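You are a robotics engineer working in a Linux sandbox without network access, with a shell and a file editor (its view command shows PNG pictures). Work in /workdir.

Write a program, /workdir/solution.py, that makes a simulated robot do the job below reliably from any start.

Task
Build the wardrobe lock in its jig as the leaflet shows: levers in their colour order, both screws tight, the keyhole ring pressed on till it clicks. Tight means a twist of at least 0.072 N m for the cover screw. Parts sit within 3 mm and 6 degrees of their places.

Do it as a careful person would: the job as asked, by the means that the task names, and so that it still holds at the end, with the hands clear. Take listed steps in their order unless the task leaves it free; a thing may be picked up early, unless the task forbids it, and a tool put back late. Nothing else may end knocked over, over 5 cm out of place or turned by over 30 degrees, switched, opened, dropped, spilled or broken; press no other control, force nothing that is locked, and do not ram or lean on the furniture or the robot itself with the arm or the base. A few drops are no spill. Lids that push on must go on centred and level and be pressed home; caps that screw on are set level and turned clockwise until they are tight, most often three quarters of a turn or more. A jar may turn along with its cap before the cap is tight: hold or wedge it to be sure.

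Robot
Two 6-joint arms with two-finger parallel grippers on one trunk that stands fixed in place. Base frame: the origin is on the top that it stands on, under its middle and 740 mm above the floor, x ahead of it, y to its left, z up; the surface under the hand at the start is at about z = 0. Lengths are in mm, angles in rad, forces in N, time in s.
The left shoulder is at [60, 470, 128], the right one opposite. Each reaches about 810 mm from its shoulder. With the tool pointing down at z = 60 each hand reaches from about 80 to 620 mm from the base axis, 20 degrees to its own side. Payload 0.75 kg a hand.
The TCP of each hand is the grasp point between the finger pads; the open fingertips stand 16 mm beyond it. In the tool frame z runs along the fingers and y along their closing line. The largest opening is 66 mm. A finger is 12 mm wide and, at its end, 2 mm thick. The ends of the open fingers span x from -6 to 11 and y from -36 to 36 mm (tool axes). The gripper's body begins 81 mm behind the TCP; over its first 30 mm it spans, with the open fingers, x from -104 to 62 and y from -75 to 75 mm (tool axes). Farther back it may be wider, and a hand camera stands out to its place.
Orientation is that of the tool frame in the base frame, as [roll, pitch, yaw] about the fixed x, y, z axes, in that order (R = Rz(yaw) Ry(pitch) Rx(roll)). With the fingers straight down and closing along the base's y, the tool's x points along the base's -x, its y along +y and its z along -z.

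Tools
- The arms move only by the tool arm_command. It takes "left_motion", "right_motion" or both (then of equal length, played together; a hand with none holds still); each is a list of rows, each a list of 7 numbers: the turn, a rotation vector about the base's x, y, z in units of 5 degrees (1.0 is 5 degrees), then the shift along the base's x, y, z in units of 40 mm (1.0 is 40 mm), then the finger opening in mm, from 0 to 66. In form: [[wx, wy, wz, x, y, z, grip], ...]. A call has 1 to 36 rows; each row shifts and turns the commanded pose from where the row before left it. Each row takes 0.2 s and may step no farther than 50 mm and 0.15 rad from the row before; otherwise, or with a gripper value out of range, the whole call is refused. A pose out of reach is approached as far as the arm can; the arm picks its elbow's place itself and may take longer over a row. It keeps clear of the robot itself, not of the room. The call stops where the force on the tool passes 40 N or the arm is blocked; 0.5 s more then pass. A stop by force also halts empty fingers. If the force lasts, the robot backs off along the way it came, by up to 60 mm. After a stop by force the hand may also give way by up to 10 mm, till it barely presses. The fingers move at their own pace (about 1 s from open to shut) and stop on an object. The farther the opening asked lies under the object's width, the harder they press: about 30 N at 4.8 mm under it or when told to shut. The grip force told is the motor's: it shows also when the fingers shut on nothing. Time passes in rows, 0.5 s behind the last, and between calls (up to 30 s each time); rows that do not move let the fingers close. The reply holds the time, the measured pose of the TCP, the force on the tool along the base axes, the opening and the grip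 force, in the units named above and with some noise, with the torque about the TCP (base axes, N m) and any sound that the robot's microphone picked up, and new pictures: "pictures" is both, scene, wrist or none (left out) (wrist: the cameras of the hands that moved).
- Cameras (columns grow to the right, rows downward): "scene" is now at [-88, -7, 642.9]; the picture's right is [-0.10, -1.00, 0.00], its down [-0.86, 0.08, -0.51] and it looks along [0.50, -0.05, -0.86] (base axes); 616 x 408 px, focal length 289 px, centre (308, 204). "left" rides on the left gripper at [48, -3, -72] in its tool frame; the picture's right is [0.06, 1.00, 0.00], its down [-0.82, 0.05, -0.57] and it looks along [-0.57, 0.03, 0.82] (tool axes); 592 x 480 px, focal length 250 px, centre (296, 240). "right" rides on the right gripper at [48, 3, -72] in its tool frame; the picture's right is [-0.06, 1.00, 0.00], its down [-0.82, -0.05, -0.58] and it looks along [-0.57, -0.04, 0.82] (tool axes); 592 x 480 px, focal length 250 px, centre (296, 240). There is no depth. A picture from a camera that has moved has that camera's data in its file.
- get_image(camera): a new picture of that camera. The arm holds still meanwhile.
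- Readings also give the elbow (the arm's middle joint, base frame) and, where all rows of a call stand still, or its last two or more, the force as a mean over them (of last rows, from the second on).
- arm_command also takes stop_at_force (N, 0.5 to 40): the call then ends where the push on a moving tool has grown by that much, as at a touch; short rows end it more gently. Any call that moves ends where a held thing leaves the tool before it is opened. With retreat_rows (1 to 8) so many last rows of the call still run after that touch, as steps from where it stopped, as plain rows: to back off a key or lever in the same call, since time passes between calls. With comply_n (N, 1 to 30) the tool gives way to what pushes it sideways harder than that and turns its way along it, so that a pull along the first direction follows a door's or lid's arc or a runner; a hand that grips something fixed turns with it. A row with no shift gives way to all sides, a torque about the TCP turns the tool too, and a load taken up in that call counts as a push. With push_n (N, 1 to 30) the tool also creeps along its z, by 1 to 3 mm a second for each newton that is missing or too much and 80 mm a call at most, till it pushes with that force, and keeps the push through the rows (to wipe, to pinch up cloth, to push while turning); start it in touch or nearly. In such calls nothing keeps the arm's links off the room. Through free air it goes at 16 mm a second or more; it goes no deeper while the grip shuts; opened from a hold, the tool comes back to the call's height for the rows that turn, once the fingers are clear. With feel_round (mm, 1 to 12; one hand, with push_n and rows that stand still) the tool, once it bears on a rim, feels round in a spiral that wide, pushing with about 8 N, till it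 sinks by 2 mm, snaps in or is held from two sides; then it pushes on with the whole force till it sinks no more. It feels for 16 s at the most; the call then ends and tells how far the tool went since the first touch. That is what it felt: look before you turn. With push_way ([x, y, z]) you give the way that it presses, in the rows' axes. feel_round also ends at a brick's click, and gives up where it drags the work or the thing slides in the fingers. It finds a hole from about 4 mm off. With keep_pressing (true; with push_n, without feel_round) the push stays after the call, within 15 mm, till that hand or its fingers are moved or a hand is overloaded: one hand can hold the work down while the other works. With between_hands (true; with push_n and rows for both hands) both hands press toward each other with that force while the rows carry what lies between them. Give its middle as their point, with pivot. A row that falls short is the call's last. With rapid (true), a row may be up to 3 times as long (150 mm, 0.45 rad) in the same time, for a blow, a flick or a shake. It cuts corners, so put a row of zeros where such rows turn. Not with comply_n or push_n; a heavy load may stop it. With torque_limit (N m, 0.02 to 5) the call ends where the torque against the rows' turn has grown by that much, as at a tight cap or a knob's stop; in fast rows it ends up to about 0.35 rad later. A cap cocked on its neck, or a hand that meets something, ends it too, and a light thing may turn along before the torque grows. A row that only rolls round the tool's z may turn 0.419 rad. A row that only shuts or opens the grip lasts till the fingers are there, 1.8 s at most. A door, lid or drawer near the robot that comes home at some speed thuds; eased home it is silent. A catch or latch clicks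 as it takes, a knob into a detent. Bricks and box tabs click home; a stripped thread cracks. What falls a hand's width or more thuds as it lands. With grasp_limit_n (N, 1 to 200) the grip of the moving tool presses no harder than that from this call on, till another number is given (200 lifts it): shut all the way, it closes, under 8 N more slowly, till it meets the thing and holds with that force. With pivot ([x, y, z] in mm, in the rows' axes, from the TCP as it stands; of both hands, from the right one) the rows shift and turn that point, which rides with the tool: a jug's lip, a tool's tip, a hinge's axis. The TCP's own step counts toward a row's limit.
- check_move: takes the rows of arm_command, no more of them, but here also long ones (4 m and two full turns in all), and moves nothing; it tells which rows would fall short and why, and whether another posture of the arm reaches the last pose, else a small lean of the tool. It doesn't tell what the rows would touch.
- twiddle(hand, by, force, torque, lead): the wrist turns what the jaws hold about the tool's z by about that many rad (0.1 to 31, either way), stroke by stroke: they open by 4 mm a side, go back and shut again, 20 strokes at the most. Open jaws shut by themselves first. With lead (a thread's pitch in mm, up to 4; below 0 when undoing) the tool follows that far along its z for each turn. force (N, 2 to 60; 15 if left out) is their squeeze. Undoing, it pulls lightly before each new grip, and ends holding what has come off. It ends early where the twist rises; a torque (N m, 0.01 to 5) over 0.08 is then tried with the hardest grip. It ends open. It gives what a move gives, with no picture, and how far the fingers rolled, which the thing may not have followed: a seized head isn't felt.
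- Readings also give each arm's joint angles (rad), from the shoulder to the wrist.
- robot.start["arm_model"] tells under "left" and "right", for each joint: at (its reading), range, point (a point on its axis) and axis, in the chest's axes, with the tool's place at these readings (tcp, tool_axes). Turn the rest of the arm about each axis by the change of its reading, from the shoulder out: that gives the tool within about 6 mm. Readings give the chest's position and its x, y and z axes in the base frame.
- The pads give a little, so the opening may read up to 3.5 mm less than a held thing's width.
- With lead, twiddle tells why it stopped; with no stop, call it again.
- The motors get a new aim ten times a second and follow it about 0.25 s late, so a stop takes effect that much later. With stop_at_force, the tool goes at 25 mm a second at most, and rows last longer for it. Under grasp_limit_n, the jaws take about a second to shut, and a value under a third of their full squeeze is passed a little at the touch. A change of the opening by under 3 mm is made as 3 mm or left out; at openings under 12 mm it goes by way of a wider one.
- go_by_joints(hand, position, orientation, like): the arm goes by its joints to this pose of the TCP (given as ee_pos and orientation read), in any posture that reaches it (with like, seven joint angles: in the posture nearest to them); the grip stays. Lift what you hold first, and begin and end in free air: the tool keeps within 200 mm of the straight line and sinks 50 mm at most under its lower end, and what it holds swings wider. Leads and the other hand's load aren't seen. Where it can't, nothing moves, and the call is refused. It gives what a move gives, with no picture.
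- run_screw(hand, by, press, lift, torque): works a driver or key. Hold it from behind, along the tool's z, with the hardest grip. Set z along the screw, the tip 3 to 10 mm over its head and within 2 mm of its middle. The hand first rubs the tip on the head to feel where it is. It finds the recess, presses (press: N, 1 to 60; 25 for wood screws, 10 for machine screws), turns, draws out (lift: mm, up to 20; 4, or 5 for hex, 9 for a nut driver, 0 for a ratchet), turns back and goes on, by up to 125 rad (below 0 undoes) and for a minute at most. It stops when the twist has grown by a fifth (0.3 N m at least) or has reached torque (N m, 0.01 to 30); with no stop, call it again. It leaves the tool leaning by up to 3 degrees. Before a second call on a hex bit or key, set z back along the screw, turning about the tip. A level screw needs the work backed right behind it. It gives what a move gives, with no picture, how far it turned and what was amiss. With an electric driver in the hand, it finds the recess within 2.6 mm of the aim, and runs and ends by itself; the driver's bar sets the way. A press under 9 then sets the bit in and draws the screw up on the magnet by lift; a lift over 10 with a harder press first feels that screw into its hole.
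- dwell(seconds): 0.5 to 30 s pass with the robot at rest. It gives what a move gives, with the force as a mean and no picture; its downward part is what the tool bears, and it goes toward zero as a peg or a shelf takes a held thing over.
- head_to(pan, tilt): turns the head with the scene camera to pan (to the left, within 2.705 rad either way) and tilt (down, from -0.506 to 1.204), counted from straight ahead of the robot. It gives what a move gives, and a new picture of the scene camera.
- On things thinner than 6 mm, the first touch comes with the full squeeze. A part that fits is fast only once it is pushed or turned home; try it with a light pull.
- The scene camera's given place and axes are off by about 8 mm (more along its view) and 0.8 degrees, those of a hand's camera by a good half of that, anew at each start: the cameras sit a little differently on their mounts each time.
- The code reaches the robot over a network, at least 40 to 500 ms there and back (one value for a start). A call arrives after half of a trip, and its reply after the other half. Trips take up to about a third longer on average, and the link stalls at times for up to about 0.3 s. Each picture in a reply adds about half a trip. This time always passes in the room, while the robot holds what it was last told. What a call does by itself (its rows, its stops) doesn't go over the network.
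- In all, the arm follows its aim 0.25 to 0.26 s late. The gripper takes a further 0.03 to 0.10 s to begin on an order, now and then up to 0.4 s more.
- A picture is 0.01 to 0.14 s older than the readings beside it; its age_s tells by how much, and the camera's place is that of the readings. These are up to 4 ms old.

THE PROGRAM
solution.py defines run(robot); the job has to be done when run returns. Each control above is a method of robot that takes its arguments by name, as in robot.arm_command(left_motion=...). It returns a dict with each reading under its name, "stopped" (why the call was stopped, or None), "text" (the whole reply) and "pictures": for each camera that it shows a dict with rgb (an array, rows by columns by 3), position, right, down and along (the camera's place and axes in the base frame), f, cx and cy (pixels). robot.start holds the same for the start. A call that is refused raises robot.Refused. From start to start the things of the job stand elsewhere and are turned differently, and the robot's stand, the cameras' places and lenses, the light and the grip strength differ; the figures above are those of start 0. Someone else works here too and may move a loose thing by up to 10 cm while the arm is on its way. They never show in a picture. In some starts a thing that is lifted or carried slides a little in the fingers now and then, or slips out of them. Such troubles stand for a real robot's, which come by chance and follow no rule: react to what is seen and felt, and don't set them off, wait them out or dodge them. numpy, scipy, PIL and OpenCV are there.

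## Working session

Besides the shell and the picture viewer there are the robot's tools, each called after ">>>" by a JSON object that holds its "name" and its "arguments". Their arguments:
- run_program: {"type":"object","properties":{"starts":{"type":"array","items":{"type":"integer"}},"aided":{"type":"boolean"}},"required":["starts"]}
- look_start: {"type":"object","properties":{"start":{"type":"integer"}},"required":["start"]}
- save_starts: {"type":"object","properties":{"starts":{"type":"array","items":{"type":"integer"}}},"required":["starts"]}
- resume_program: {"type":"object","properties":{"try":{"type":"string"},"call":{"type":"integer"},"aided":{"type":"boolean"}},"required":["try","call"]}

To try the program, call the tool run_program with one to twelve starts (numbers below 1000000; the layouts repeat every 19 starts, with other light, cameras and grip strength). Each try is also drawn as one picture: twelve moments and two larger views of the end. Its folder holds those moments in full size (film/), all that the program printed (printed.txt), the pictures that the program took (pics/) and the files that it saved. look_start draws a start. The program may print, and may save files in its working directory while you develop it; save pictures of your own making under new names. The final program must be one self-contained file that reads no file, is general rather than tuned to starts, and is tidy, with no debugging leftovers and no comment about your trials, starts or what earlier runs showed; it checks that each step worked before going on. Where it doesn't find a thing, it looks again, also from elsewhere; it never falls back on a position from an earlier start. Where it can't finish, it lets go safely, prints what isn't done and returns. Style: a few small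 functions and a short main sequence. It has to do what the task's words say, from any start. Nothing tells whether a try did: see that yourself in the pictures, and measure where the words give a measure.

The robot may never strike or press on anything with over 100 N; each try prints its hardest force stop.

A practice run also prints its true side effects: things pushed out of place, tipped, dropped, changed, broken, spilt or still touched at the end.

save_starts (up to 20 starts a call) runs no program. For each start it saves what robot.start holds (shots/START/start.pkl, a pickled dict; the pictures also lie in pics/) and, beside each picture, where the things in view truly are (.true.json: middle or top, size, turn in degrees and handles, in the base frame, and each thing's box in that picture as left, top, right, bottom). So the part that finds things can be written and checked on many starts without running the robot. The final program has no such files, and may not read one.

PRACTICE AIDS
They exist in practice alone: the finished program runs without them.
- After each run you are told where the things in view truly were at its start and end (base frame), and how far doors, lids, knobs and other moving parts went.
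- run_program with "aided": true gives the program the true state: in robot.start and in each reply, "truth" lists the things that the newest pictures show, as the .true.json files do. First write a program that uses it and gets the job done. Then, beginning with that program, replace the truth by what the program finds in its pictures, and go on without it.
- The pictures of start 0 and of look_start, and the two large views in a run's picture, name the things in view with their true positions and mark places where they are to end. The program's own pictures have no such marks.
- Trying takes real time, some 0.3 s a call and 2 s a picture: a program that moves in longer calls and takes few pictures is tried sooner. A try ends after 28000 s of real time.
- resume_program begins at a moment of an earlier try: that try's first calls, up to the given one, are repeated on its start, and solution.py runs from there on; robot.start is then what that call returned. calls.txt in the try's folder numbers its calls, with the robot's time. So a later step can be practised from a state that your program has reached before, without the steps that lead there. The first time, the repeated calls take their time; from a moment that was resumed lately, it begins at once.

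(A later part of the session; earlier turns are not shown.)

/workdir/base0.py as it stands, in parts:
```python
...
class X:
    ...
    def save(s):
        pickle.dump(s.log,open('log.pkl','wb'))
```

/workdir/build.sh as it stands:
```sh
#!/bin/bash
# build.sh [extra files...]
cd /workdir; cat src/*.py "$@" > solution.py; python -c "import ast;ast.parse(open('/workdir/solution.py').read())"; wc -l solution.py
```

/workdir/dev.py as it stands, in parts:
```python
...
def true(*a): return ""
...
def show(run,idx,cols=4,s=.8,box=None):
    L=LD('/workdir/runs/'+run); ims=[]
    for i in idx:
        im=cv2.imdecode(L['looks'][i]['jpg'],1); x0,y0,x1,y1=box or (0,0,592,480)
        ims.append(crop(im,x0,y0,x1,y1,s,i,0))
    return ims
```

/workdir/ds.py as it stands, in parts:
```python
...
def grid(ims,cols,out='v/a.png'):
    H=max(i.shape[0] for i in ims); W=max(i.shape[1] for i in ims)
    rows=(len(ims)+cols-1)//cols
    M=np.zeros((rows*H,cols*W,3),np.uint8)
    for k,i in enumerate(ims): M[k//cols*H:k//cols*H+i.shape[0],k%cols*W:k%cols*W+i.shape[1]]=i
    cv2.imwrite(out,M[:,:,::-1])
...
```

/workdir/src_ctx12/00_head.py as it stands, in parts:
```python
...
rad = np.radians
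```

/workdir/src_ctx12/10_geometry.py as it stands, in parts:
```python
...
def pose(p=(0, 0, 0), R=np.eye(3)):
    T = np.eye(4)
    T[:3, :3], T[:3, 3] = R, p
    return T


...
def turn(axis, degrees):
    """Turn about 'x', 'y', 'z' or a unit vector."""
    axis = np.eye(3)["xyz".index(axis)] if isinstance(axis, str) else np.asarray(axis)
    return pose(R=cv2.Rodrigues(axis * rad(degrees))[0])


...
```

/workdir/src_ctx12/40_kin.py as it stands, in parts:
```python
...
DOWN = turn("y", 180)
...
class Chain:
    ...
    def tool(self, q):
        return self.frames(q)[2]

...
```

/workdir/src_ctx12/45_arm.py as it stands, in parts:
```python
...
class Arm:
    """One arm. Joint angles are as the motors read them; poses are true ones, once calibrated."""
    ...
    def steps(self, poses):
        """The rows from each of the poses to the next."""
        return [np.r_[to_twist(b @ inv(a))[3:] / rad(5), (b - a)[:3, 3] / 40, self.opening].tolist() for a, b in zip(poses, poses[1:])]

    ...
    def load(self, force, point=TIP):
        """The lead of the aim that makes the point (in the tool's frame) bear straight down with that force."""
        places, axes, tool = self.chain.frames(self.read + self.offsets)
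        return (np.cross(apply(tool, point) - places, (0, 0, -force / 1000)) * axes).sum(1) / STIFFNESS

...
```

```bash
cd /workdir && cat src/80_driver.py src/85_fasten.py src/90_main.py; cat dev.py odd.py n.sh s.sh
```

```text
# ---------------------------------------------------------------- the screwdriver

def pitch_of(held):
    """The angle between the held driver and the tool's axis."""
    return np.degrees(np.arctan2(held[0, 2], -held[2, 2]))


def swing(bench, arm, corner, start, end):
    """Set the driver's tip in the corner and move the hand on an arc about it, so that the driver
    swivels between the loosened pads. start and end are its lean from upright and the grasp's pitch."""
    poses = [corner @ turn("y", -lean) @ grasp_pose(DRIVER, 0, pitch) for lean, pitch in np.linspace(start, end, 9)]
    behind = pose(-10 * corner[:3, 0]) @ poses[0]
    bench.go(arm, raised(behind, 30))
    arm.settle(behind, tolerance=2)
    arm.send(sum((arm.rows(arm.joints(T), 4) for T in poses), []), grasp_limit_n=12)
    note('  swung', tw(inv(poses[-1]) @ arm.tool), arm.width)  #D
    arm.send(arm.rest(5), grasp_limit_n=200)


def sight_driver(arm):
    """Correct the driver's pose in the fingers."""
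    about, T = arm.tool @ pose(apply(arm.held, DRIVER.grip)), arm.tool @ arm.held
    if not holding(arm, DRIVER):
        raise Slipped(arm, T)
    slid = [about @ shift(x, 0, z) @ turn("y", a) @ turn("x", b) @ inv(about) @ T
            for x in (-6, -3, 0, 3) for z in (-4, 0, 4) for a in range(-8, 9, 2) for b in (-2, 0, 2)]
    fit = locate([arm.look()], SCREWDRIVER, slid, 1.5, spread(1.5, 1.5, 3, 3), keep=6)
    arm.held = inv(arm.tool) @ fit.T
    note(' driver', fit.score, fit.count, arm.held[:3, 3], apply(arm.held, DRIVER.grip))  #D


def stand_driver(bench, arm):
    """Stand the held driver up along the tool's axis, against the case's wall."""
    pitch = pitch_of(arm.held)
    swing(bench, arm, bench.jig @ DRIVER.seat, (max(10, pitch - 38), pitch), (0, -5))
    arm.send(arm.rows(arm.joints(pose(12 * bench.jig[:3, 0]) @ raised(arm.tool, 4)), 2))
    arm.held = shift(-3, 0, -2) @ inv(grasp_pose(DRIVER, 0, 0))
    arm.lift(45)
    sight_driver(arm)


def return_driver(bench, arm):
    """Lay the driver down where it was at first. Returns its pose."""
    home, first = bench.origins[DRIVER]
    roll = np.degrees(np.arcsin((home @ inv(first))[2, 1]))
    corner = shift(*home[:2, 3], 3) @ turn("z", np.degrees(np.arctan2(-home[1, 2], -home[0, 2]))) @ turn("x", roll)
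    swing(bench, arm, corner, (max(20, pitch_of(arm.held) - 20), pitch_of(arm.held)), (85, pitch_of(first)))
    let_go(arm, DRIVER.width + APPROACH)
    return home


# ---------------------------------------------------------------- turning and pressing

TRAVEL = 5.0  # of a screw, from where its thread takes until it is down
WOUND = -2.75  # the last joint's angle, counted clockwise, at which a stroke begins
FIRM = 0.18  # N m at the wrist: what the screws need, the wrist's own friction and a margin


def over(arm, tip, point, roll):
    """The tool's pose with the tip on the point, the wrist as straight above it as the arm allows, and the last joint at roll."""
    wrist = shift(z=-arm.chain.hand)
    reach = apply(inv(wrist), tip)
    across = np.cross(unit((point - arm.chain.shoulder) * (1, 1, 0)), (0, 0, 1))
    for lean in range(9):
        T = pose(point) @ turn(across, lean) @ DOWN @ shift(z=-norm(reach)) @ inv(wrist)
        if within_reach(arm.above(T, 12)):
            break
    T = arm.tool_at(np.r_[arm.joints(T)[:5], roll * arm.chain.sense])
    return T @ wrist @ from_twist(np.r_[0, 0, 0, np.cross(unit(reach), (0, 0, 1))]) @ inv(wrist)


def hover(bench, tip, place, opening, roll):
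    """Bring the handier arm's open fingers over a place in the lock. Returns the arm and its tool's pose there."""
    point = apply(bench.jig, place)
    arm = min(bench.arms, key=lambda arm: bench.strain(arm, over(arm, tip, point, roll)) + norm(arm.chain.shoulder - point) / 100)
    arm.opening = opening
    bench.go(arm, raised(over(arm, tip, point, roll), 30))
    return arm, over(arm, tip, apply(sight_lock(bench, arm.look())[1], place), roll)


def square(bench, cover):
    """Line the cover up with the case by closing the fingers across both, at the end that its pins leave loose.

    False if it is not in place then.
    """
    grasp = [shift(-33, 0, RIM) @ turn("z", yaw) @ turn("y", pitch) @ DOWN @ pose((0, 0, 3) - TIP)
             for pitch in (0, -10, 10, -20, 20) for yaw in (0, 180)]
    arm, grasp = min(((arm, T) for arm in bench.arms for T in grasp), key=lambda way: bench.strain(way[0], bench.jig @ way[1]) + 9 * way[1][2, 0] ** 2)
    arm.opening = OPEN
    bench.go(arm, raised(bench.jig @ grasp, 30))
    T = bench.solids(sight_lock(bench, arm.look())[0])[1][1] @ grasp
    arm.settle(raised(T, 14))
    left = arm.lower(T, 3)
    arm.rest_on_friction()
    arm.grip(0)
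    note(' square', left, arm.width, tw(inv(T) @ arm.tool))  #D
    let_go(arm, OPEN)
    return seated(bench, arm, cover)


def run_down(bench, screw):
    """Turn the screw down with the fingers until it bears on the cover. False if it is not in its hole then."""
    pinch = np.array([0.5, 0, 16])
    arm, T = hover(bench, pinch, (*screw.seat[:2, 3], RIM + 3), 18, WOUND)
    for _ in range(2):
        arm.restate()
        arm.settle(raised(T, 14), [pinch], tolerance=0.8)
        arm.lower(T, 2)
        arm.rest_on_friction()
        for opening, end in [(0, -WOUND), (18, WOUND)] * 4:
            arm.grip(opening)
            arm.roll(end - arm.aim[5] * arm.chain.sense, rapid=True)
            if not opening: note('  spun', arm.width, apply(arm.tool, pinch) - apply(T, pinch), np.degrees(arm.read[5]), arm.twist)  #D
        arm.lift(20)
    return seated(bench, arm, screw, shift(z=-TRAVEL) @ screw.seat)


def aim_driver(bench, arm, screw, scatter):
    """Bring the driver's tip just over the screw. Returns the tool's pose on the screw.

    The tip creeps outward as it bears, so it is aimed a little toward the shoulder, and at random by scatter.
    """
    inward = unit(apply(inv(bench.jig @ screw.seat), arm.chain.shoulder)[:2])
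    place = apply(screw.seat, (*bench.dice.normal(0.7 * inward, scatter), 12 - TRAVEL))
    T = over(arm, arm.held[:3, 3], apply(bench.jig, place), WOUND)
    arm.restate()
    for height, tolerance in ((18, 2), (10, 0.6), (10, 0.6)):
        arm.settle(arm.tool_at(arm.above(T, height)), [arm.held[:3, 3]], tolerance)
        sight_driver(arm)
        head = apply(sight_lock(bench, arm.view(), [(SCREWDRIVER, arm.tool @ arm.held)])[1], place)
        T = over(arm, arm.held[:3, 3], head, WOUND)
        landing = arm.tool_at(arm.above(arm.tool, (T - arm.tool)[2, 3])) @ arm.held
        note(' tip', landing[:3, 3] - head)  #D
        if tolerance < 1 and norm(landing[:3, 3] - head) < 1.1:
            break
    return T


def stroke(arm, tip, T):
    """Bear on the screw with the driver's tip and turn step by step. True once the screw is tight."""
    arm.lower(T)
    start = apply(arm.tool, tip)
    for _ in range(13):
        before = arm.twist
        arm.roll(0.2, tip)
        note('  rolled', apply(arm.tool, tip) - apply(T, tip), arm.twist)  #D
        if (before + arm.twist) / 2 > FIRM:
            return True
        if norm((apply(arm.tool, tip) - start)[:2]) > 6:
            break
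    return False


def draw_out(arm, tip):
    """Take all load off the driver's tip, so that it does not stick in the screw, and lift it."""
    arm.send(arm.rows(arm.read))
    arm.roll(-0.06, tip)
    for height in (5, 25):
        arm.send(arm.rows(arm.read))
        arm.lift(height)


def drive(bench, arm, loose):
    """Tighten the loose screws with the held driver, striking each off the list once it is tight."""
    for attempt in range(30):
        if not loose:
            return
        if abs(pitch_of(arm.held)) > 5.5:
            stand_driver(bench, arm)
            continue
        T = aim_driver(bench, arm, loose[0], min(1.2, 0.1 * attempt))
        loose[:] = loose[1:] + loose[:1] * (not stroke(arm, arm.held[:3, 3], T))
        draw_out(arm, arm.held[:3, 3])
        arm.look(); note(' stroke', len(loose), screws())  #D


def tighten(bench, cover):
    """Tighten the cover's screws with the driver and see the driver back in its place. False if the lock is not in its jig then."""
    loose, last = [part for part in bench.built if part.shape is SCREW], None
    for _ in range(5):
        try:
            arm = fetch(bench, DRIVER, last)
            drive(bench, arm, loose)
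            home = return_driver(bench, arm)
            last = find(bench, DRIVER, home)
            if norm(apply(last - home, (0, 0, 100))) < 35 and last[:3, 2] @ home[:3, 2] > 0.93:
                break
        except Slipped as slip:
            arm, last = slip.args
            let_go(arm, OPEN)
    else:
        raise Unfinished("the screwdriver could not be kept in hand")
    if (in_jig := seated(bench, arm, cover)) and loose:
        raise Unfinished(f"the {loose[0].name} is not tight")
    return in_jig


def press_home(bench, ring):
    """Press on the ring's top with the fingertips until it clicks. False if it is not in place then."""
    for force in (20, 30, 30, 30):
        arm, T = hover(bench, TIP, apply(ring.seat, (0, 0, 8)), 13.5, 0)
        arm.settle(raised(T, 14), tolerance=0.7)
        arm.lower(raised(T, 1))
        arm.send(arm.rest(20), push_n=force, push_way=[0, 0, -1])
        note('  pressed', force, tw(inv(T) @ arm.tool), arm.reply[arm.hand + '_contact_force'], arm.width)  #D
        arm.aim = arm.read
        arm.lift(45)
        if not seated(bench, arm, ring):
            return False
        if any(arm.clicked for arm in bench.arms):
            return True
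    raise Unfinished("the keyhole ring did not click")


# ---------------------------------------------------------------- the job

def secure(bench, part, work):
    """Do the work that fixes a seated part, and seat the part anew if that unseats it."""
    for _ in range(3):
        if work(bench, part):
            checkpoint(bench, part.name + ' secured')  #D
            return
        install(bench, part, bench.jig @ part.seat)
    raise Unfinished(f"the {part.name} does not stay in place")


def build(bench, parts):
    *works, cover, first, second, ring = parts
    bench.clear()
    calibrate(bench)
    survey(bench)
    checkpoint(bench, 'survey')  #D
    for part in (*works, cover):
        install(bench, part)
    survey(bench)
    for screw in (first, second):
        secure(bench, cover, square)
        install(bench, screw)
    for screw in (first, second):
        secure(bench, screw, run_down)
    secure(bench, cover, tighten)
    checkpoint(bench, 'tight')  #D
    for arm in bench.arms:
        arm.clicked = False
    install(bench, ring)
    secure(bench, ring, press_home)


def run(robot):
    bench, parts = Bench(robot), list_parts()
    LOG['bench'] = bench  #D
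    try:
        build(bench, parts)
        print("Done: the lock is built, both screws are tight and the keyhole ring has clicked.")
    except (Unfinished, robot.Refused) as problem:
        missing = [part.name for part in parts if part not in bench.built]
        print(f"Not done: {problem}. Parts that are not in the lock: {', '.join(missing) or 'none'}.")
        for arm in bench.arms:
            if arm.held is not None:
                arm.held = None
                arm.lower(shift(z=TIP[2] + 3))
                let_go(arm, arm.width + APPROACH)
    bench.clear()
import glob,pickle,sys,json,time
for _f in sorted(glob.glob('/workdir/src/*.py')):
    exec(compile(open(_f).read(),_f,'exec'))
from ds import *
np.set_printoptions(precision=2,suppress=True,linewidth=160)
def overlay(view,items,s=3,box=None,others=(),label=None,margin=15):
    im=view.rgb; allp=[]
    for shape,T in items:
        P,t=visible_edges(view,shape,T,others)
        if len(P): allp.append(view.project(apply(T,P)))
    allp=np.vstack(allp) if allp else np.array([[0,0],[591,479.]])
    if box is None:
        x0,y0=np.maximum(allp.min(0)-margin,0).astype(int); x1,y1=np.minimum(allp.max(0)+margin,im.shape[1::-1]).astype(int)
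    else: x0,y0,x1,y1=box
    if s>20: s=s/max(x1-x0,y1-y0)
    c=crop(im,x0,y0,x1,y1,s,label,0,0.7)
    for u,v in allp:
        cv2.circle(c,(int((u-x0+.5)*s*16-8),int((v-y0+.5)*s*16-8)),12,(255,0,0),-1,cv2.LINE_AA,4)
    return c
def bundle(make,params,free,obs,iters=8,reaches=(3,2,1.5,1,1,.8,.7,.7),psig=1.0):
    """obs: list of [view,T]; refines params and poses"""
    p0=dict(params)
    for it in range(iters):
        reach=reaches[min(it,len(reaches)-1)]
        sh=make(params); eps=1e-4
        shs=[make({**params,k:params[k]+eps}) for k in free]
        n=len(free); H=np.eye(n)/psig**2; g=np.array([p0[k]-params[k] for k in free])/psig**2
        back=[];sc=[]
        for o in obs:
            view,T=o[:2]
            f=fit_edges([view],sh,T,spread(10,10,5,5),reaches=(reach,reach)); T=o[1]=f.T; sc.append(f.score)
            eye=apply(inv(T),view.eye); P,t=sh.edges(eye)
            keep=view.sees(apply(T,P))&(norm(np.cross(t,unit(P-eye)),axis=1)>.25)&~sh.hides(P,eye)
            off,st,J=edge_terms(view,P[keep],t[keep],T,reach)
            K=[]
            for s2 in shs:
                P2,_=s2.edges(eye)
                K.append(((P2-P)[keep]/eps*J[:,:3]).sum(1) if len(P2)==len(P) else np.zeros(keep.sum()))
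            K=np.array(K).T; w=st/(1+(off/(.6*reach))**2)**2
            A=J.T*w@J+np.diag(1/spread(10,10,5,5)**2); B=J.T*w@K
            H+=K.T*w@K-B.T@np.linalg.solve(A,B); g+=K.T@(w*off)-B.T@np.linalg.solve(A,J.T@(w*off))
            back.append((A,B,J.T@(w*off)))
        d=np.linalg.solve(H,g)
        for k,x in zip(free,d): params[k]+=x
        for o,(A,B,b) in zip(obs,back): o[1]=o[1]@from_twist(np.linalg.solve(A,b-B@d))
    print('scores',np.array(sc)); sd=np.sqrt(np.diag(inv(H)))
    print(', '.join(f'{k}={params[k]:.2f}({s:.2f})' for k,s in zip(free,sd)))
    return params
def rough_mask(view):
    g=cv2.GaussianBlur(view.rgb.astype('f4').max(2),(0,0),1)
    m=np.zeros(g.shape,'u1')
    cv2.fillPoly(m,[np.array([[0,215],[215,175],[222,215],[140,480],[0,480]]),np.array([[592,225],[365,180],[358,220],[440,480],[592,480]])],1)
    view.free=1-m
    return view
def multi(v,sh,T,r=8,n=1,sig=spread(8,6,3,4),reaches=(10,7,5,4,3,2,1.5,1.5),yaws=(0,)):
    best=None
    for dx in np.linspace(-r,r,2*n+1):
      for dy in np.linspace(-r,r,2*n+1):
       for a in yaws:
        f=fit_edges([v],sh,shift(dx,dy,0)@T@turn('z',a),sig,reaches=reaches)
        if best is None or f.score>best.score: best=f
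    return best
def V(r): return rough_mask(View(r['pictures'][r['h']]))
def toolT(r,h): return pose(r[h+'_ee_pos'],Rotation.from_euler('xyz',r[h+'_orientation']).as_matrix())
def nominal(r,h): return inv(toolT(r,h))@View(r['pictures'][h]).camera
def HV(r,mount,h=None,tool=None):
    h=h or r['h']; tool=toolT(r,h) if tool is None else tool
    v=View(r['pictures'][h],tool@mount); mask_fingers(v,tool,r[h+'_width']); return v
JIGS={0:(300,-80),1:(200,20),2:(250,-80),3:(250,-30),4:(200,20),5:(250,-30),6:(250,-30),7:(250,-30),8:(250,-130),9:(250,-30),10:(300,20),11:(300,20),12:(300,-80),13:(200,20),14:(200,20),15:(250,20),16:(300,-80),17:(250,-130),18:(250,20)}
RUNS=sorted(glob.glob('/workdir/runs/01[23]_start*'))
def look_view(l):
    rgb=cv2.imdecode(l['jpg'],1)
    v=View(dict(rgb=rgb,f=l['f'],cx=296,cy=240,right=[1,0,0],down=[0,1,0],along=[0,0,1],position=[0,0,0]),l['camera'])
    mask_fingers(v,l['tool'],l['width']); v.tool=l['tool']; v.h=l['h']; return v
def LD(run): return pickle.load(open(run+'/log.pkl','rb'))
def note(*a): pass
def err(*a): pass
def true(*a): return ""
def bench_of(run,mark='end'):
    L=LD('/workdir/runs/'+run); S=L['end'] if mark=='end' else L['marks'][mark]; P={p.name:p for p in list_parts()}
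    b=Bench(SimpleNamespace(start=L['start'])); b.jig,b.leaflets=S['jig'],S['leaflets']
    for a,x in zip(b.arms,S['arms']): a.offsets,a.mount,a.aim,a.opening=x
    b.built={P[n]:T for n,T in S['built'].items()}
    return b,L,P
def show(run,idx,cols=4,s=.8,box=None):
    L=LD('/workdir/runs/'+run); ims=[]
    for i in idx:
        im=cv2.imdecode(L['looks'][i]['jpg'],1); x0,y0,x1,y1=box or (0,0,592,480)
        ims.append(crop(im,x0,y0,x1,y1,s,i,0))
    return ims
import sys,re,glob
# print only what was unusual in the runs
for run in sorted(sum((glob.glob('runs/'+a+'*') for a in sys.argv[1:]),[])):
    N=[re.sub(r' +',' ',l).replace('[ ','[').replace(' ]',']') for l in open(run+'/notes.txt').read().split('\n') if l]
    print('##',run[5:]); blk=[]; t0=0
    for l in N+['0/0 ==== done END wall 0 cpu 0 sim 0']:
        if '==== done' not in l: blk.append(l); continue
        name=l.split('done ')[1].split(' wall')[0]; t=int(l.split()[-1]); c=lambda k:sum(x.split()[1]==k for x in blk); out=[]
        for k,n in dict(inspect=1,refit=int(c('stroke')>0),plan=1,blocked=0,relay=0,dragged=0,lower=1,again=0,touch=0,stroke=0,swung=2,pressed=1,miss=4,seated=1+('screw' in name)).items():
            if c(k)>n: out.append('%s×%d'%(k,c(k)))
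        for x in blk:
            w=x.split()
            if w[1]=='!!': out.append(w[0].split('/')[0]+':'+('SLIP' if 'left the tool' in x else 'FORCE' if 'force on' in x else 'reach' if 'out of reach' in x else x[20:70]))
            if w[1]=='))' and 'snap' not in x: out.append(w[0].split('/')[0]+':'+w[-1])
            if w[1]=='down' and len(w)>(19 if name=='bolt' else 14): out.append(w[0].split('/')[0]+':long')
            if w[1]=='seated' and w[3]=='off' and (float(w[2])<0.62 or float(w[4])>1.3 or float(w[6])>4.5): out.append('seat(%s %s %s)'%(w[2],w[4],w[6]))
        if c('stroke'): out.append(' '.join(blk[i-2].split()[-1]+'/'+blk[i-1].split()[-1] for i,x in enumerate(blk) if x.split()[1]=='stroke'))
        if out: print(' ',blk[0].split()[0],name,'%ds'%(t-t0),' '.join(out))
        blk=[]; t0=t
#!/bin/bash
# n.sh run from-pattern [exclude] [count]
awk "/$2/{f=1} f" runs/$1/notes.txt | grep -Ev "${3:-XXXX}" | sed 's/  */ /g; s/\[ /[/g; s/ \]/]/g; s/stopped in row.*the torque grew.*/TQ/; s/the force on the tool passed its limit at/FORCE/; s/(the readings are from.*//; s/approached as far as the arm can//' | cut -c1-170 | head -${4:-1000}
#!/bin/bash
# s.sh run from [count]: compact notes for the screw phase
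./n.sh $1 "$2" "settle|down \[| miss |scraped| held | plan | hover |${4:-XXXX}" 2000 | sed 's/ wall.*sim/ sim/; s/\[(\[/[/; s/)\]//; s/, /,/g' | cut -c1-135 | awk '/touch|part way/{l=$0; sub(/^[^ ]* (touch|part way) /,"",l); printf "%s%s; ", ($2=="touch"?"T" substr($1,1,index($1,"/")-1) ": ":""), l; n=1; next} /spun/{printf "w%s ", $3; n=1; next} /rolled/{printf "r%s ", $NF; n=1; next} {if(n)print ""; n=0; print}' | head -${3:-60}
```

```bash
cd /workdir && cp -r src src_ctx13 && ls runs | tail -13 && ./n.sh 072_start24 "done second screw secured" "settle|down \[|rolled" 150
```

```text
069_start29
069_start34
069_start36
070_start28
071_start28
072_start19
072_start20
072_start22
072_start23
072_start24
072_start27
072_start32
072_start33
683/138 ==== done second screw secured wall 2408 cpu 99 sim 1472
688/140 inspect screwdriver False 0.65 tilt 86.99 [-3.1 -1.3 -2.4] 
688/140 plan right 5.46 95.00 [-7.3 -3.2 165.7] 31.30
689/140 !! arm_command None ["right hand out of reach, : row 28 (row 28: the arm would meet the robot's body; short by 4.0 mm and 0.0 rad)"]
690/141 hover 0.64 323 [1.5 -0.7 -0.9]
692/141 !! arm_command None ["right hand out of reach, : row 1 (row 1: the arm would meet the robot's body; short by 3.0 mm and 0.0 rad)"]
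692/141 blocked [1.9 -0.5 -19.5]
697/143 refit screwdriver 0.67 tilt 86.75 [-3.3 -1.4 -2.7] [([226, -372, 15], 6, 0)]
697/143 plan right 6.02 103.00 [-7.6 -1.6 166.8] 31.30
698/143 !! arm_command None ["right hand out of reach, : row 27 (row 27: the arm would meet the robot's body; short by 10.0 mm and 0.017 rad)"]
699/144 hover 0.66 324 [1. -0.3 -0.3]
700/144 !! arm_command None ["right hand out of reach, : row 9 (row 9: the arm would meet the robot's body; short by 4.0 mm and 0.0 rad)"]
700/144 blocked [8.2 1.2 -27.6]
705/146 refit screwdriver 0.65 tilt 86.86 [-3.2 -1.2 -2.5] [([226, -372, 15], 6, 0)]
705/146 plan right 7.17 87.00 [-7.3 -3.2 164.6] 31.30
706/146 !! arm_command None ["right hand out of reach, : row 25 (row 25: the arm would meet the robot's body; short by 5.0 mm and 0.0 rad)"]
707/147 hover 0.65 344 [1.6 -1.3 0.]
708/147 !! arm_command None ["right hand out of reach, : row 9 (row 9: the arm would meet the robot's body; short by 5.0 mm and 0.0 rad)"]
708/147 blocked [-0.3 0.8 -25.2]
717/147 !! arm_command stopped in row 9 (right hand): FORCE 40 N 
717/147 dragged 5.04 [17.3 10. 0.] [1.7 5.6 2.4]
722/149 refit screwdriver 0.27 tilt 85.82 [10.1 4.7 -3.3] [([227, -378, 15], 4, 22)]
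725/150 again 116 9581
725/150 change 0.64 [168. -376. 25.1]
725/150 inspect screwdriver True 0.61 tilt 85.60 [-3. -0.1 -3.8] [([227, -378, 15], 4, 22)]
725/150 plan right 7.59 111.00 [-7.3 -1.6 167.9] 31.30
726/150 !! arm_command None ["right hand out of reach, : row 10 (row 10: the arm would meet the robot's body; short by 3.0 mm and 0.0 rad)"]
727/151 hover 0.65 336 [0.9 0.5 1.1]
728/151 !! arm_command None ["right hand out of reach, : row 2 (row 2: the arm would meet the robot's body; short by 10.0 mm and 0.017 rad)"]
728/151 blocked [23.1 -4. -58.4]
733/153 refit screwdriver 0.67 tilt 87.20 [-2.9 -0.1 -2.7] [([227, -378, 15], 4, 22)]
733/153 plan right 8.54 119.00 [-7. 0. 168.9] 31.30
734/153 !! arm_command None ["right hand out of reach, : row 24 (row 24: the arm would meet the robot's body; short by 1.0 mm and 0.105 rad)"]
735/154 hover 0.67 314 [0.4 -0.3 -0.3]
736/154 !! arm_command None ["right hand out of reach, : row 2 (row 2: the arm would meet the robot's body; short by 11.0 mm and 0.105 rad)"]
736/154 blocked [32.4 9.2 -56.9]
741/156 refit screwdriver 0.66 tilt 87.31 [-2.8 -0.1 -2.4] [([227, -378, 15], 4, 22)]
741/156 plan right 10.49 111.00 [-7.3 -1.6 167.9] 31.30
743/156 !! arm_command None ["right hand out of reach, : row 2 (row 2: the arm would meet the robot's body; short by 6.0 mm and 0.0 rad)"]
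744/157 hover 0.68 337 [0.8 -0.5 -1.6]
745/157 !! arm_command None ["right hand out of reach, : row 1 (row 1: the arm would meet the robot's body; short by 4.0 mm and 0.0 rad)"]
745/157 blocked [23.2 -1.8 -56.9]
755/157 !! arm_command stopped in row 4 (right hand): FORCE 40 N 
755/157 dragged 5.79 [39. 22.5 0.] [0.2 5.3 2.8]
760/159 refit screwdriver 0.12 tilt 86.63 [45.4 21. -2.6] [([227, -378, 15], 4, 22)]
763/160 again 116 8584
763/160 change 0.63 [170. -372. 25.1]
767/162 inspect screwdriver True 0.57 tilt 86.97 [-2.7 0.1 -2.7] [([227, -378, 15], 4, 22)]
767/162 plan right 10.13 95.00 [-7.3 -3.2 165.7] 31.30
768/162 !! arm_command None ["right hand out of reach, : row 21 (row 21: the arm would meet the robot's body; short by 10.0 mm and 0.017 rad)"]
769/163 hover 0.60 324 [1.1 -0.9 -0.9]
770/163 !! arm_command None ["right hand out of reach, : row 7 (row 7: the arm would meet the robot's body; short by 4.0 mm and 0.0 rad)"]
770/163 blocked [5.7 0.4 -35.7]
775/165 refit screwdriver 0.65 tilt 86.72 [-2.6 0.1 -2.3] [([227, -378, 15], 4, 22)]
775/165 plan right 10.28 119.00 [-6.8 1.5 168.9] 31.30
776/165 !! arm_command None ["right hand out of reach, : row 25 (row 25: the arm would meet the robot's body; short by 11.0 mm and 0.14 rad)"]
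777/166 hover 0.67 324 [-0.1 -0.6 1.1]
778/166 !! arm_command None ["right hand out of reach, : row 1 (row 1: the arm would meet the robot's body; short by 11.0 mm and 0.052 rad)"]
778/166 blocked [31.9 6.7 -70.1]
783/168 refit screwdriver 0.67 tilt 87.33 [-2.7 0.1 -2.4] [([227, -378, 15], 4, 22)]
783/168 plan right 11.39 119.00 [-6.4 -2.8 168.9] 31.30
784/168 !! arm_command None ["right hand out of reach, : row 27 (row 27: the arm would meet the robot's body; short by 6.0 mm and 0.0 rad)"]
785/169 hover 0.64 335 [0.7 -1. -1.6]
786/169 !! arm_command None ["right hand out of reach, : row 7 (row 7: the arm would meet the robot's body; short by 4.0 mm and 0.0 rad)"]
786/169 blocked [19.5 2. -28.6]
795/169 !! arm_command stopped in row 5 (right hand): FORCE 40 N 
795/169 dragged 5.88 [39. 22.5 0.] [0.7 6.1 2.7]
800/171 refit screwdriver 0.18 tilt 87.63 [37.2 6.7 -0.7] [([228, -372, 15], 4, 0)]
803/172 again 116 5648
803/172 change 0.42 [154. -374. 25.1]
807/174 inspect screwdriver True 0.41 tilt 85.81 [-2.3 -2.4 -3.] [([228, -372, 15], 4, 0)]
807/174 change 0.12 [252. -358. 25.1]
811/176 inspect screwdriver True 0.48 tilt 87.22 [-3. -1.1 -2.6] [([228, -372, 15], 4, 0)]
811/176 plan right 10.54 87.00 [-7.3 -3.2 164.6] 31.30
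812/176 !! arm_command None ["right hand out of reach, : row 21 (row 21: the arm would meet the robot's body; short by 5.0 mm and 0.0 rad)"]
813/177 hover 0.66 342 [1.6 -1.4 -0.9]
814/177 !! arm_command None ["right hand out of reach, : row 9 (row 9: the arm would meet the robot's body; short by 5.0 mm and 0.0 rad)"]
814/177 blocked [-0.1 1.3 -24.5]
819/179 refit screwdriver 0.63 tilt 86.55 [-3.3 -1.9 -2.4] [([228, -372, 15], 4, 0)]
819/179 plan right 10.61 111.00 [-6.8 -3. 167.9] 31.30
820/179 !! arm_command None ["right hand out of reach, : row 25 (row 25: the arm would meet the robot's body; short by 4.0 mm and 0.0 rad)"]
821/180 hover 0.64 334 [0.9 -1. -0.4]
827/180 grip 3.61 33.00 [2. -0.2 -3.7]
831/180 swung [6.5 0.5 6.1 -0.5 1.5 0.2] 33.30
835/181 driver 0.24 226 [1.7 -2.4 166.3] [4.3 1.1 1.4]
836/181 restated [-0.3 -0.6 4. 0.4 -2.1 -0.5]
838/182 driver 0.27 225 [2.1 -2.2 161.7] [9.8 1.1 -3.]
838/182 tip [-0.8 -1.4 -0.3]
841/183 driver 0.35 103 [-16.5 3.5 163.5] [14.7 1.4 1.5]
841/183 tip [-9.9 -16.6 0.6]
843/184 driver 0.37 97 [-15.7 -3.3 160.1] [15.5 0.9 -1.8]
843/184 tip [-5. 4.4 -0.]
864/185 stroke 2 [([235, 11, 32], -117, 0), ([235, -71, 32], 114, 0)]
867/185 swung [3.5 -0.9 4.6 -0.2 1.3 -0.2] 33.30
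871/186 driver 0.25 229 [1.7 -2.1 166.5] [4. 1.5 1.6]
872/186 restated [-0.2 0.9 0.9 -1.8 -0.6 -0.1]
874/187 driver 0.30 224 [2. -1.9 161.9] [9.6 1.6 -2.9]
874/187 tip [-0.6 -2. -0.2]
876/188 driver 0.34 100 [-16.7 -1.3 162.8] [14.8 1.4 0.9]
876/188 tip [-12. -13.9 0.6]
883/189 driver 0.43 103 [-17.6 5.8 166.3] [14. 1.4 4.4]
883/189 tip [6.5 -4.2 -0.]
904/190 stroke 2 [([235, 11, 32], -117, 0), ([235, -71, 32], 114, 0)]
907/190 swung [4. -1.2 4.6 -0.2 1. -0.2] 33.30
911/191 driver 0.21 232 [-0.9 -2.4 175.5] [4.4 1.2 10.6]
912/191 restated [-0.2 0.9 2.2 -0.1 -0.9 -0.4]
915/192 driver 0.29 234 [-0. -2. 175.3] [9.6 1.7 10.6]
915/192 tip [0.8 0.8 -0.2]
917/193 driver 0.42 90 [-20.6 -3.3 168.5] [13.4 0.7 7.]
917/193 tip [-16.4 -14.3 1.]
923/194 driver 0.38 81 [-21.1 -3.3 168.6] [13.3 0.6 7.3]
923/194 tip [-0.5 -0.1 -0.1]
944/195 stroke 2 [([235, 11, 32], -117, 0), ([235, -71, 32], 114, 0)]
947/195 swung [3. -0.7 3.5 -0.1 1.3 -0.] 33.30
951/196 driver 0.24 255 [5.2 -8.1 170.3] [-0.7 0.4 5.7]
952/196 restated [0.7 1. 0.6 -2.1 1.8 0.8]
955/197 driver 0.26 227 [1.2 -1.8 166.7] [3.8 0.9 1.7]
955/197 tip [1.6 -8. -0.2]
957/198 driver 0.30 223 [2. -1.6 162.3] [9.3 1. -2.6]
957/198 tip [0.9 -0.2 -0.1]
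978/199 stroke 2 [([235, 11, 32], -117, 0), ([235, -71, 32], 114, 0)]
979/199 restated [-0.8 2.6 4.5 1. -2.7 -0.7]
981/200 driver 0.35 95 [-17.8 -7. 163.3] [14.6 0.7 1.7]
981/200 tip [-18.8 -9. 0.6]
988/201 driver 0.41 94 [-19.8 -11.2 166.5] [13.7 -0.2 5.3]
988/201 tip [-4.5 2.6 0.]
990/202 driver 0.38 84 [-21.8 -10.8 170.2] [12.8 -0.5 9.1]
990/202 tip [-0.8 -1.4 -0.1]
1011/203 stroke 2 [([235, 11, 32], -117, 0), ([235, -71, 32], 114, 0)]
1014/203 swung [3.2 -1.6 4.6 -0. 0.9 -0.1] 33.30
1018/204 driver 0.27 227 [3.7 -1.3 166.2] [4.9 1.3 1.2]
1019/204 restated [0.5 2. 0.3 -2.4 0.9 2.6]
1021/205 driver 0.27 228 [3.9 -1. 161.5] [10.5 1.6 -3.4]
1021/205 tip [-1.4 -2. -0.2]
1025/206 driver 0.32 113 [-14.4 4.6 163.1] [14.8 0.9 0.7]
1025/206 tip [-7.6 -16.5 0.5]
1030/207 driver 0.39 82 [-21.1 -0.9 166.4] [13.6 1. 5.1]
1030/207 tip [-7.7 -0.6 0.1]
1051/208 stroke 2 [([235, 11, 32], -117, 0), ([235, -71, 32], 114, 0)]
1054/208 swung [2.2 0.3 2.3 -0.4 1. -0.] 33.30
1058/209 driver 0.22 230 [3.6 -0.8 166.9] [4.2 -1.1 1.9]
1059/209 restated [-1.1 3.6 -0.3 0. -1. -1.3]
1061/210 driver 0.26 230 [3.9 -0.9 166.8] [4.2 1.3 1.8]
1061/210 tip [-0.7 0.4 -0.2]
1065/211 driver 0.26 218 [1.2 -0.9 163.2] [8.1 0.4 -1.7]
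1065/211 tip [-2.4 -1.8 -0.1]
1070/212 driver 0.29 232 [6.4 -7. 159.9] [12.6 0.5 -4.9]
1070/212 tip [-0.9 7.5 -0.1]
1091/213 stroke 2 [([235, 11, 32], -117, 0), ([235, -71, 32], 114, 0)]
1092/213 restated [-0.9 3.4 2. -0.9 -1.4 -1.]
```

```bash
cd /workdir && cat ds.py | head -60; cat > t.py <<'E'
from dev import *
ims=show('072_start24',[140,180,181,182,183,184],s=.75)
save(ims,3) if 'save' in globals() else print('nosave')
E
python t.py; ls v | tail -3; for r in runs/069* runs/072*; do echo $r $(grep -E " grip .* 3[0-9]\.[0-9]+ \[" $r/notes.txt | sed 's/  */ /g' | tr '\n' ';') $(grep " driver " $r/notes.txt | head -3| sed 's/  */ /g' | tr '\n' ';'); done
```

```text
import pickle,numpy as np,cv2
def load(run):
    return pickle.load(open(f'runs/{run}/log.pkl','rb'))
def img(r): return r['pictures'][r['h']]['rgb']
def grid(ims,cols,out='v/a.png'):
    H=max(i.shape[0] for i in ims); W=max(i.shape[1] for i in ims)
    rows=(len(ims)+cols-1)//cols
    M=np.zeros((rows*H,cols*W,3),np.uint8)
    for k,i in enumerate(ims): M[k//cols*H:k//cols*H+i.shape[0],k%cols*W:k%cols*W+i.shape[1]]=i
    cv2.imwrite(out,M[:,:,::-1])
def crop(im,x0,y0,x1,y1,s,label=None,ticks=20,gamma=0.75):
    c=cv2.resize(im[y0:y1,x0:x1],None,fx=s,fy=s,interpolation=cv2.INTER_CUBIC)
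    c=(255*(c/255.)**gamma).astype(np.uint8)
    if ticks:
        for x in range(-(-x0//ticks)*ticks,x1,ticks):
            X=int((x-x0+.5)*s); cv2.line(c,(X,0),(X,6),(0,255,255),1); cv2.putText(c,str(x),(X-10,16),0,0.33,(0,255,255),1)
        for y in range(-(-y0//ticks)*ticks,y1,ticks):
            Y=int((y-y0+.5)*s); cv2.line(c,(0,Y),(6,Y),(0,255,255),1); cv2.putText(c,str(y),(8,Y+3),0,0.33,(0,255,255),1)
    if label is not None: cv2.putText(c,str(label),(35,35),0,0.6,(255,255,0),2)
    return c
def camT(p):
    T=np.eye(4); T[:3,:3]=np.array([p['right'],p['down'],p['along']]).T; T[:3,3]=p['position']; return T
def rect(im,Tco,f,z,x0,x1,y0,y1,s,step=10,label=None):
    # Tco: object->camera ; output x right, y up
    xs=x0+(np.arange(int((x1-x0)*s))+.5)/s; ys=y1-(np.arange(int((y1-y0)*s))+.5)/s
    X,Y=np.meshgrid(xs,ys); P=np.stack([X,Y,X*0+z],-1)@Tco[:3,:3].T+Tco[:3,3]
    u=P[...,0]/P[...,2]*f+im.shape[1]/2-.5; v=P[...,1]/P[...,2]*f+im.shape[0]/2-.5
    c=cv2.remap(im,u.astype('f4'),v.astype('f4'),cv2.INTER_CUBIC)
    c=(255*(c/255.)**0.75).astype(np.uint8)
    if step:
      for x in range(-(-x0//step)*step,x1,step):
        cv2.putText(c,str(x),(int((x-x0)*s)-8,12),0,0.35,(0,255,255),1)
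        for y in range(-(-y0//step)*step,y1,step):
            cv2.circle(c,(int((x-x0)*s),int((y1-y)*s)),1,(255,0,255),-1)
      for y in range(-(-y0//step)*step,y1,step): cv2.putText(c,str(y),(0,int((y1-y)*s)+4),0,0.35,(0,255,255),1)
    if label is not None: cv2.putText(c,str(label),(35,35),0,0.6,(255,255,0),2)
    return c
def T4(p,yaw=0):
    a=np.radians(yaw); T=np.eye(4); T[:2,:2]=[[np.cos(a),-np.sin(a)],[np.sin(a),np.cos(a)]]; T[:3,3]=p; return T
nosave
seat.pkl
up.png
walls.png
runs/069_start21 821/157 grip -0.83 31.90 [-0.4 -0.1 1.8]; 829/158 driver 0.76 251 [ -0.6 -0.4 169.1] [-3.3 0. 4.1];833/159 driver 0.67 249 [ 0.5 -0.1 169.7] [-3.5 -0.1 4.7];836/160 driver 0.70 252 [ 0.3 0.2 172.7] [-3.6 -0.2 7.7];
runs/069_start28
runs/069_start29 880/180 grip 0.67 32.10 [ 0.7 0.6 -0.3]; 889/181 driver 0.70 247 [ 7.5 0.4 169.3] [-0.6 -0.3 4.5];893/182 driver 0.73 250 [ 7.7 0.3 169.3] [-0.5 -0.2 4.5];896/183 driver 0.75 246 [ 8.1 0.3 169.3] [-0.5 -0.2 4.6];
runs/069_start34 746/140 grip 0.33 31.20 [-0.8 -0.3 -0. ]; 754/141 driver 0.64 232 [ 9.4 -0.3 170.3] [ 1.9 -0.1 5.4];758/142 driver 0.66 233 [ 11.2 -0.5 171.2] [ 1.7 -0. 6.4];761/143 driver 0.63 236 [ 11.7 -0.2 171.4] [ 1.5 -0.1 6.7];
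runs/069_start36 858/160 grip -0.41 33.10 [ 0.3 -0.6 0.3]; 867/161 driver 0.72 239 [ 6.8 1.1 170.3] [ 2.1 -0.2 5.4];870/162 driver 0.73 242 [ 8.1 1.2 170.6] [2. 0. 5.7];872/163 driver 0.73 241 [ 8. 0.9 170.6] [2. 0. 5.7];
runs/072_start19
runs/072_start20
runs/072_start22 736/150 grip 0.47 32.10 [ 1.8 -0.4 -0.5]; 744/151 driver 0.72 243 [ 10.3 0. 170.7] [ 2.1 -0.2 5.9];748/152 driver 0.70 252 [ 11.3 -0.3 174. ] [ 1.5 -0.2 9.3];750/153 driver 0.68 253 [ 11.2 0.5 174. ] [ 1.6 -0.4 9.3];
runs/072_start23 845/176 grip -0.09 32.00 [-0.4 -0.1 -0.2];868/182 grip -0.69 31.50 [ 0.2 -0.5 0.8];917/193 grip -0.23 31.10 [ 0.1 -0.4 0.2]; 876/183 driver 0.35 230 [-27. 5.3 170.2] [-6.5 2. 6.5];883/184 driver 0.38 245 [-12.8 5.2 167.7] [-6.8 1.6 2.9];925/194 driver 0.67 254 [ 12.5 0.4 170.5] [0.9 0. 5.9];
runs/072_start24 827/180 grip 3.61 33.00 [ 2. -0.2 -3.7]; 835/181 driver 0.24 226 [ 1.7 -2.4 166.3] [4.3 1.1 1.4];838/182 driver 0.27 225 [ 2.1 -2.2 161.7] [ 9.8 1.1 -3. ];841/183 driver 0.35 103 [-16.5 3.5 163.5] [14.7 1.4 1.5];
runs/072_start27 1248/207 grip -0.20 33.30 [-0.6 -0.8 0.3]; 1256/208 driver 0.74 249 [ 7.1 4.1 169.2] [ 0.1 -0.6 4.4];1259/209 driver 0.65 246 [ 8.2 3.6 169.6] [ 0. -0.4 4.9];1266/210 driver 0.66 246 [ 8. 3.5 169.6] [ 0.1 -0.4 4.8];
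runs/072_start32 834/164 grip 0.08 31.00 [-0.6 0.9 0.1]; 842/165 driver 0.70 244 [ 5.8 -0.1 170.5] [ 1.2 -0.2 5.6];845/166 driver 0.66 245 [ 6.9 -0.1 171.3] [ 0.9 -0.2 6.4];848/167 driver 0.68 245 [ 7.1 0. 171.5] [ 0.8 -0.2 6.6];
runs/072_start33 1147/170 grip 2.60 33.00 [-0.3 1. -3.9]; 1155/171 driver 0.61 229 [ 5.2 -1.7 170.7] [ 2.6 -0. 5.7];1158/172 driver 0.59 228 [ 6.1 -1.5 170.7] [2.7 0. 5.8];1162/173 driver 0.59 230 [ 6.7 -1.7 170.8] [2.7 0.1 5.8];
```

```bash
cd /workdir && cat > t.py <<'E'
from dev import *
grid(show('072_start24',[140,180,181,182],s=.7)+show('072_start23',[183],s=.7)+show('072_start22',[151],s=.7),3)
E
python t.py
```

```text
(no output)
```

View /workdir/v/a.png

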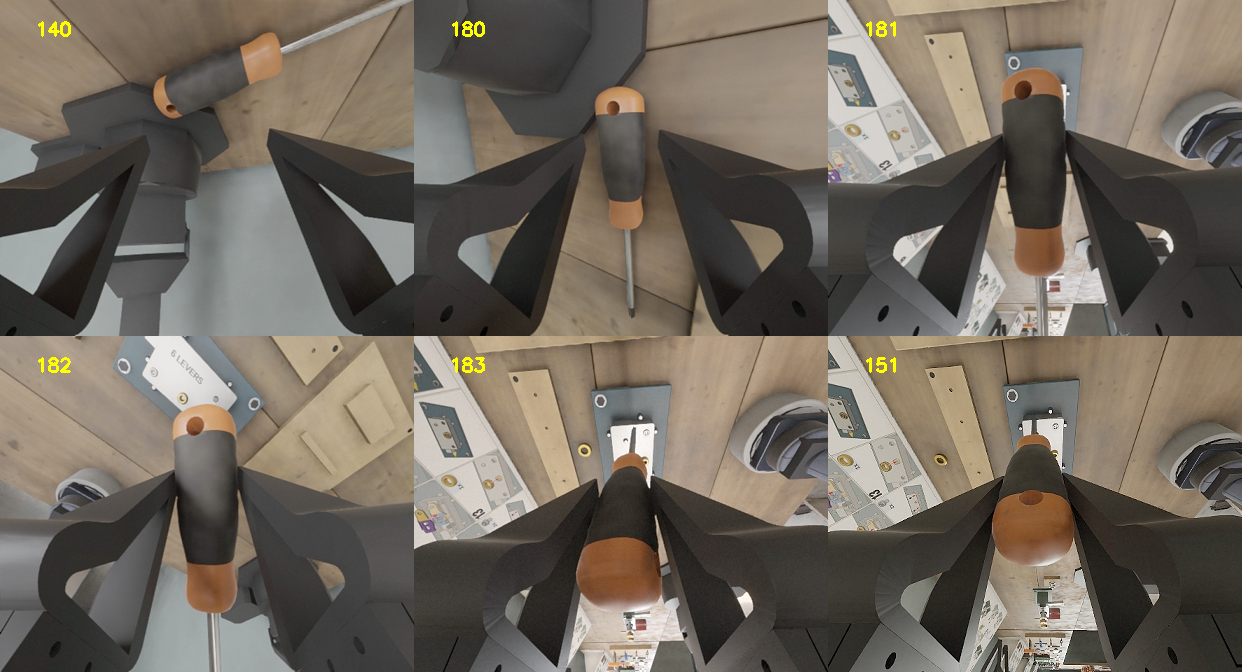

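```bash
cd /workdir && cat exp.py | head -40; cat res.py; cat cases.py; python - <<'E'
import json,glob
for s in range(19):
    for f in glob.glob(f'/workdir/shots/{s}/pics/*.true.json'):
        t=json.load(open(f)); t=t if isinstance(t,list) else t.get('things',t)
        d=[x for x in t if 'screwdriver' in x['name']]
        if d: print(s,d[0].get('centre'),d[0].get('yaw')); break
    else: print(s,'-')
E
```

```text
def _run(robot):
    parts = list_parts(); LIMIT[0] = 1500
    bench = restore(robot, '063_start11', 'second screw secured', parts)
    *works, cover, first, second, ring = parts
    for screw in (first, second):
        secure(bench, screw, run_down)
    secure(bench, cover, tighten)
    for arm in bench.arms:
        arm.clicked = False
    install(bench, ring)
    secure(bench, ring, press_home)
    bench.clear()


# ---- resume (development only)
def _run(robot):
    parts = list_parts(); P = {p.name: p for p in parts + [DRIVER]}
    _, run, mark, names = min(CASES, key=lambda c: abs(c[0] - robot.start['time_s']))
    note('resume', run); LIMIT[0] = time.time() - WALL + 1000
    bench = restore(robot, run, mark, parts)
    for arm in bench.arms: let_go(arm, OPEN) if arm.tool[2, 3] < 120 else 0
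    for i, name in enumerate(names):
        part = P[name]
        if 'lever' in name: k = 4 + sum('lever' in p.name for p in bench.built); part = replace(part, seat=parts[k].seat, entry=parts[k].entry)
        install(bench, part, None if i else bench.jig @ part.seat)
CASES=[(1002,'069_start28','black lever',['cover'])]
0 [287.0, -436.0, 15.0] -20.0
1 [195.0, -336.0, 15.0] 6.0
2 [322.0, -453.0, 15.0] 20.0
3 [378.0, -397.0, 15.0] 26.0
4 [336.0, -294.0, 15.0] 3.0
5 [226.0, -372.0, 15.0] 6.0
6 [233.0, -387.0, 15.0] -8.0
7 [353.0, -401.0, 15.0] 30.0
8 [312.0, -512.0, 15.0] 32.0
9 [436.0, -352.0, 15.0] -2.0
10 [468.0, -328.0, 15.0] -6.0
11 [251.0, -364.0, 15.0] 7.0
12 [303.0, -406.0, 15.0] 2.0
13 [177.0, -329.0, 15.0] -14.0
14 [157.0, -326.0, 15.0] -9.0
15 [334.0, -354.0, 15.0] -5.0
16 [337.0, -426.0, 15.0] -6.0
17 [284.0, -487.0, 15.0] 32.0
18 [254.0, -358.0, 15.0] 23.0
```

```bash
cd /workdir && cp exp.py exp_full_tail.py && cat > exp.py <<'E'


def _run(robot):
    arm = Arm(robot, 'right'); out = []
    here = arm.chain.tool(arm.read); S = arm.chain.shoulder
    first = True
    for bearing, yaw, pitch, roll, z in product((40,), (-80, -60, -40, -20, 0, 30), (-20, -10, 0, 10), (0, -20, 20), (15, 45, 75)):
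        R = turn('z', bearing + yaw) @ turn('x', roll) @ turn('y', pitch) @ DOWN
        rs = np.arange(250, 105, -5)
        poses = [pose((S[0] + r * np.cos(rad(bearing)), S[1] + r * np.sin(rad(bearing)), z)) @ R for r in rs]
        try:
            r = robot._r.check_move(right_motion=arm.steps([here] + poses))
        except robot.Refused as e:
            r = dict(text=str(e))
        if first: print(r.keys(), r['text'][:900]); first = False
        out.append((bearing, yaw, pitch, roll, z, poses, r['text']))
    pickle.dump(out, open('probe.pkl', 'wb'))
E
./build.sh hooks.py exp.py
```

```text
2115 solution.py
```

>>> {"name": "run_program", "arguments": {"starts": [24], "aided": true}}

```text
start 24: the program ran to its end; ended at 11 s after 216 calls; force stops 0; side effects: none; picture: runs/073_start24/film.png
truly, at the start (base frame, mm): lock case middle [167.0, -17.0, 21.0], turned 75.0 degrees; lock bolt middle [313.0, -239.0, 31.0], turned -90.0 degrees; guide sleeve middle [454.0, 249.0, 9.0], turned -162.0 degrees; key barrel middle [416.0, 149.0, 14.0], turned 177.0 degrees; red lock lever middle [350.0, 252.0, 23.0], turned -98.0 degrees; white lock lever middle [234.0, 171.0, 23.0], turned -93.0 degrees; blue lock lever middle [293.0, 265.0, 23.0], turned -92.0 degrees; purple lock lever middle [353.0, 164.0, 23.0], turned -94.0 degrees; green lock lever middle [230.0, 258.0, 23.0], turned -90.0 degrees; black lock lever middle [291.0, 158.0, 23.0], turned -90.0 degrees; lock cover middle [388.0, -240.0, 23.0], turned -90.0 degrees; cover screw middle [419.0, -110.0, 4.0], turned -61.0 degrees; keyhole ring middle [79.0, -230.0, 4.0], turned -109.0 degrees; cross screwdriver middle [226.0, -372.0, 15.0], turned 6.0 degrees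; new spring middle [243.0, 510.0, 20.0], turned -90.0 degrees; lock leaflet middle [556.0, -23.0, 133.0], turned -85.0 degrees
truly, at the end (base frame, mm): lock case middle [167.0, -17.0, 21.0], turned 75.0 degrees; lock bolt middle [313.0, -239.0, 31.0], turned -90.0 degrees; guide sleeve middle [454.0, 249.0, 9.0], turned -162.0 degrees; key barrel middle [416.0, 149.0, 14.0], turned 177.0 degrees; red lock lever middle [350.0, 252.0, 23.0], turned -98.0 degrees; white lock lever middle [234.0, 171.0, 23.0], turned -93.0 degrees; blue lock lever middle [293.0, 265.0, 23.0], turned -92.0 degrees; purple lock lever middle [353.0, 164.0, 23.0], turned -94.0 degrees; green lock lever middle [230.0, 258.0, 23.0], turned -90.0 degrees; black lock lever middle [291.0, 158.0, 23.0], turned -90.0 degrees; lock cover middle [388.0, -240.0, 23.0], turned -90.0 degrees; cover screw middle [419.0, -110.0, 4.0], turned -61.0 degrees; keyhole ring middle [79.0, -230.0, 4.0], turned -109.0 degrees; cross screwdriver middle [226.0, -372.0, 15.0], turned 6.0 degrees; new spring middle [243.0, 510.0, 20.0], turned -90.0 degrees; lock leaflet middle [556.0, -23.0, 133.0], turned -85.0 degrees
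dict_keys(['stopped', 'text', 'right hand would fall short', 'truth', 'pictures']) right hand would fall short: row 14, 15, 16, 17, 18, 19, 20, 21, 22, 23, 24, 25, 26, 27, 28, 29 (row 14: the arm would meet the robot's body; short by 5.0 mm and 0.0 rad; no clear posture reaches the last pose from here)
cpu 1 looks 0 calls 0
```

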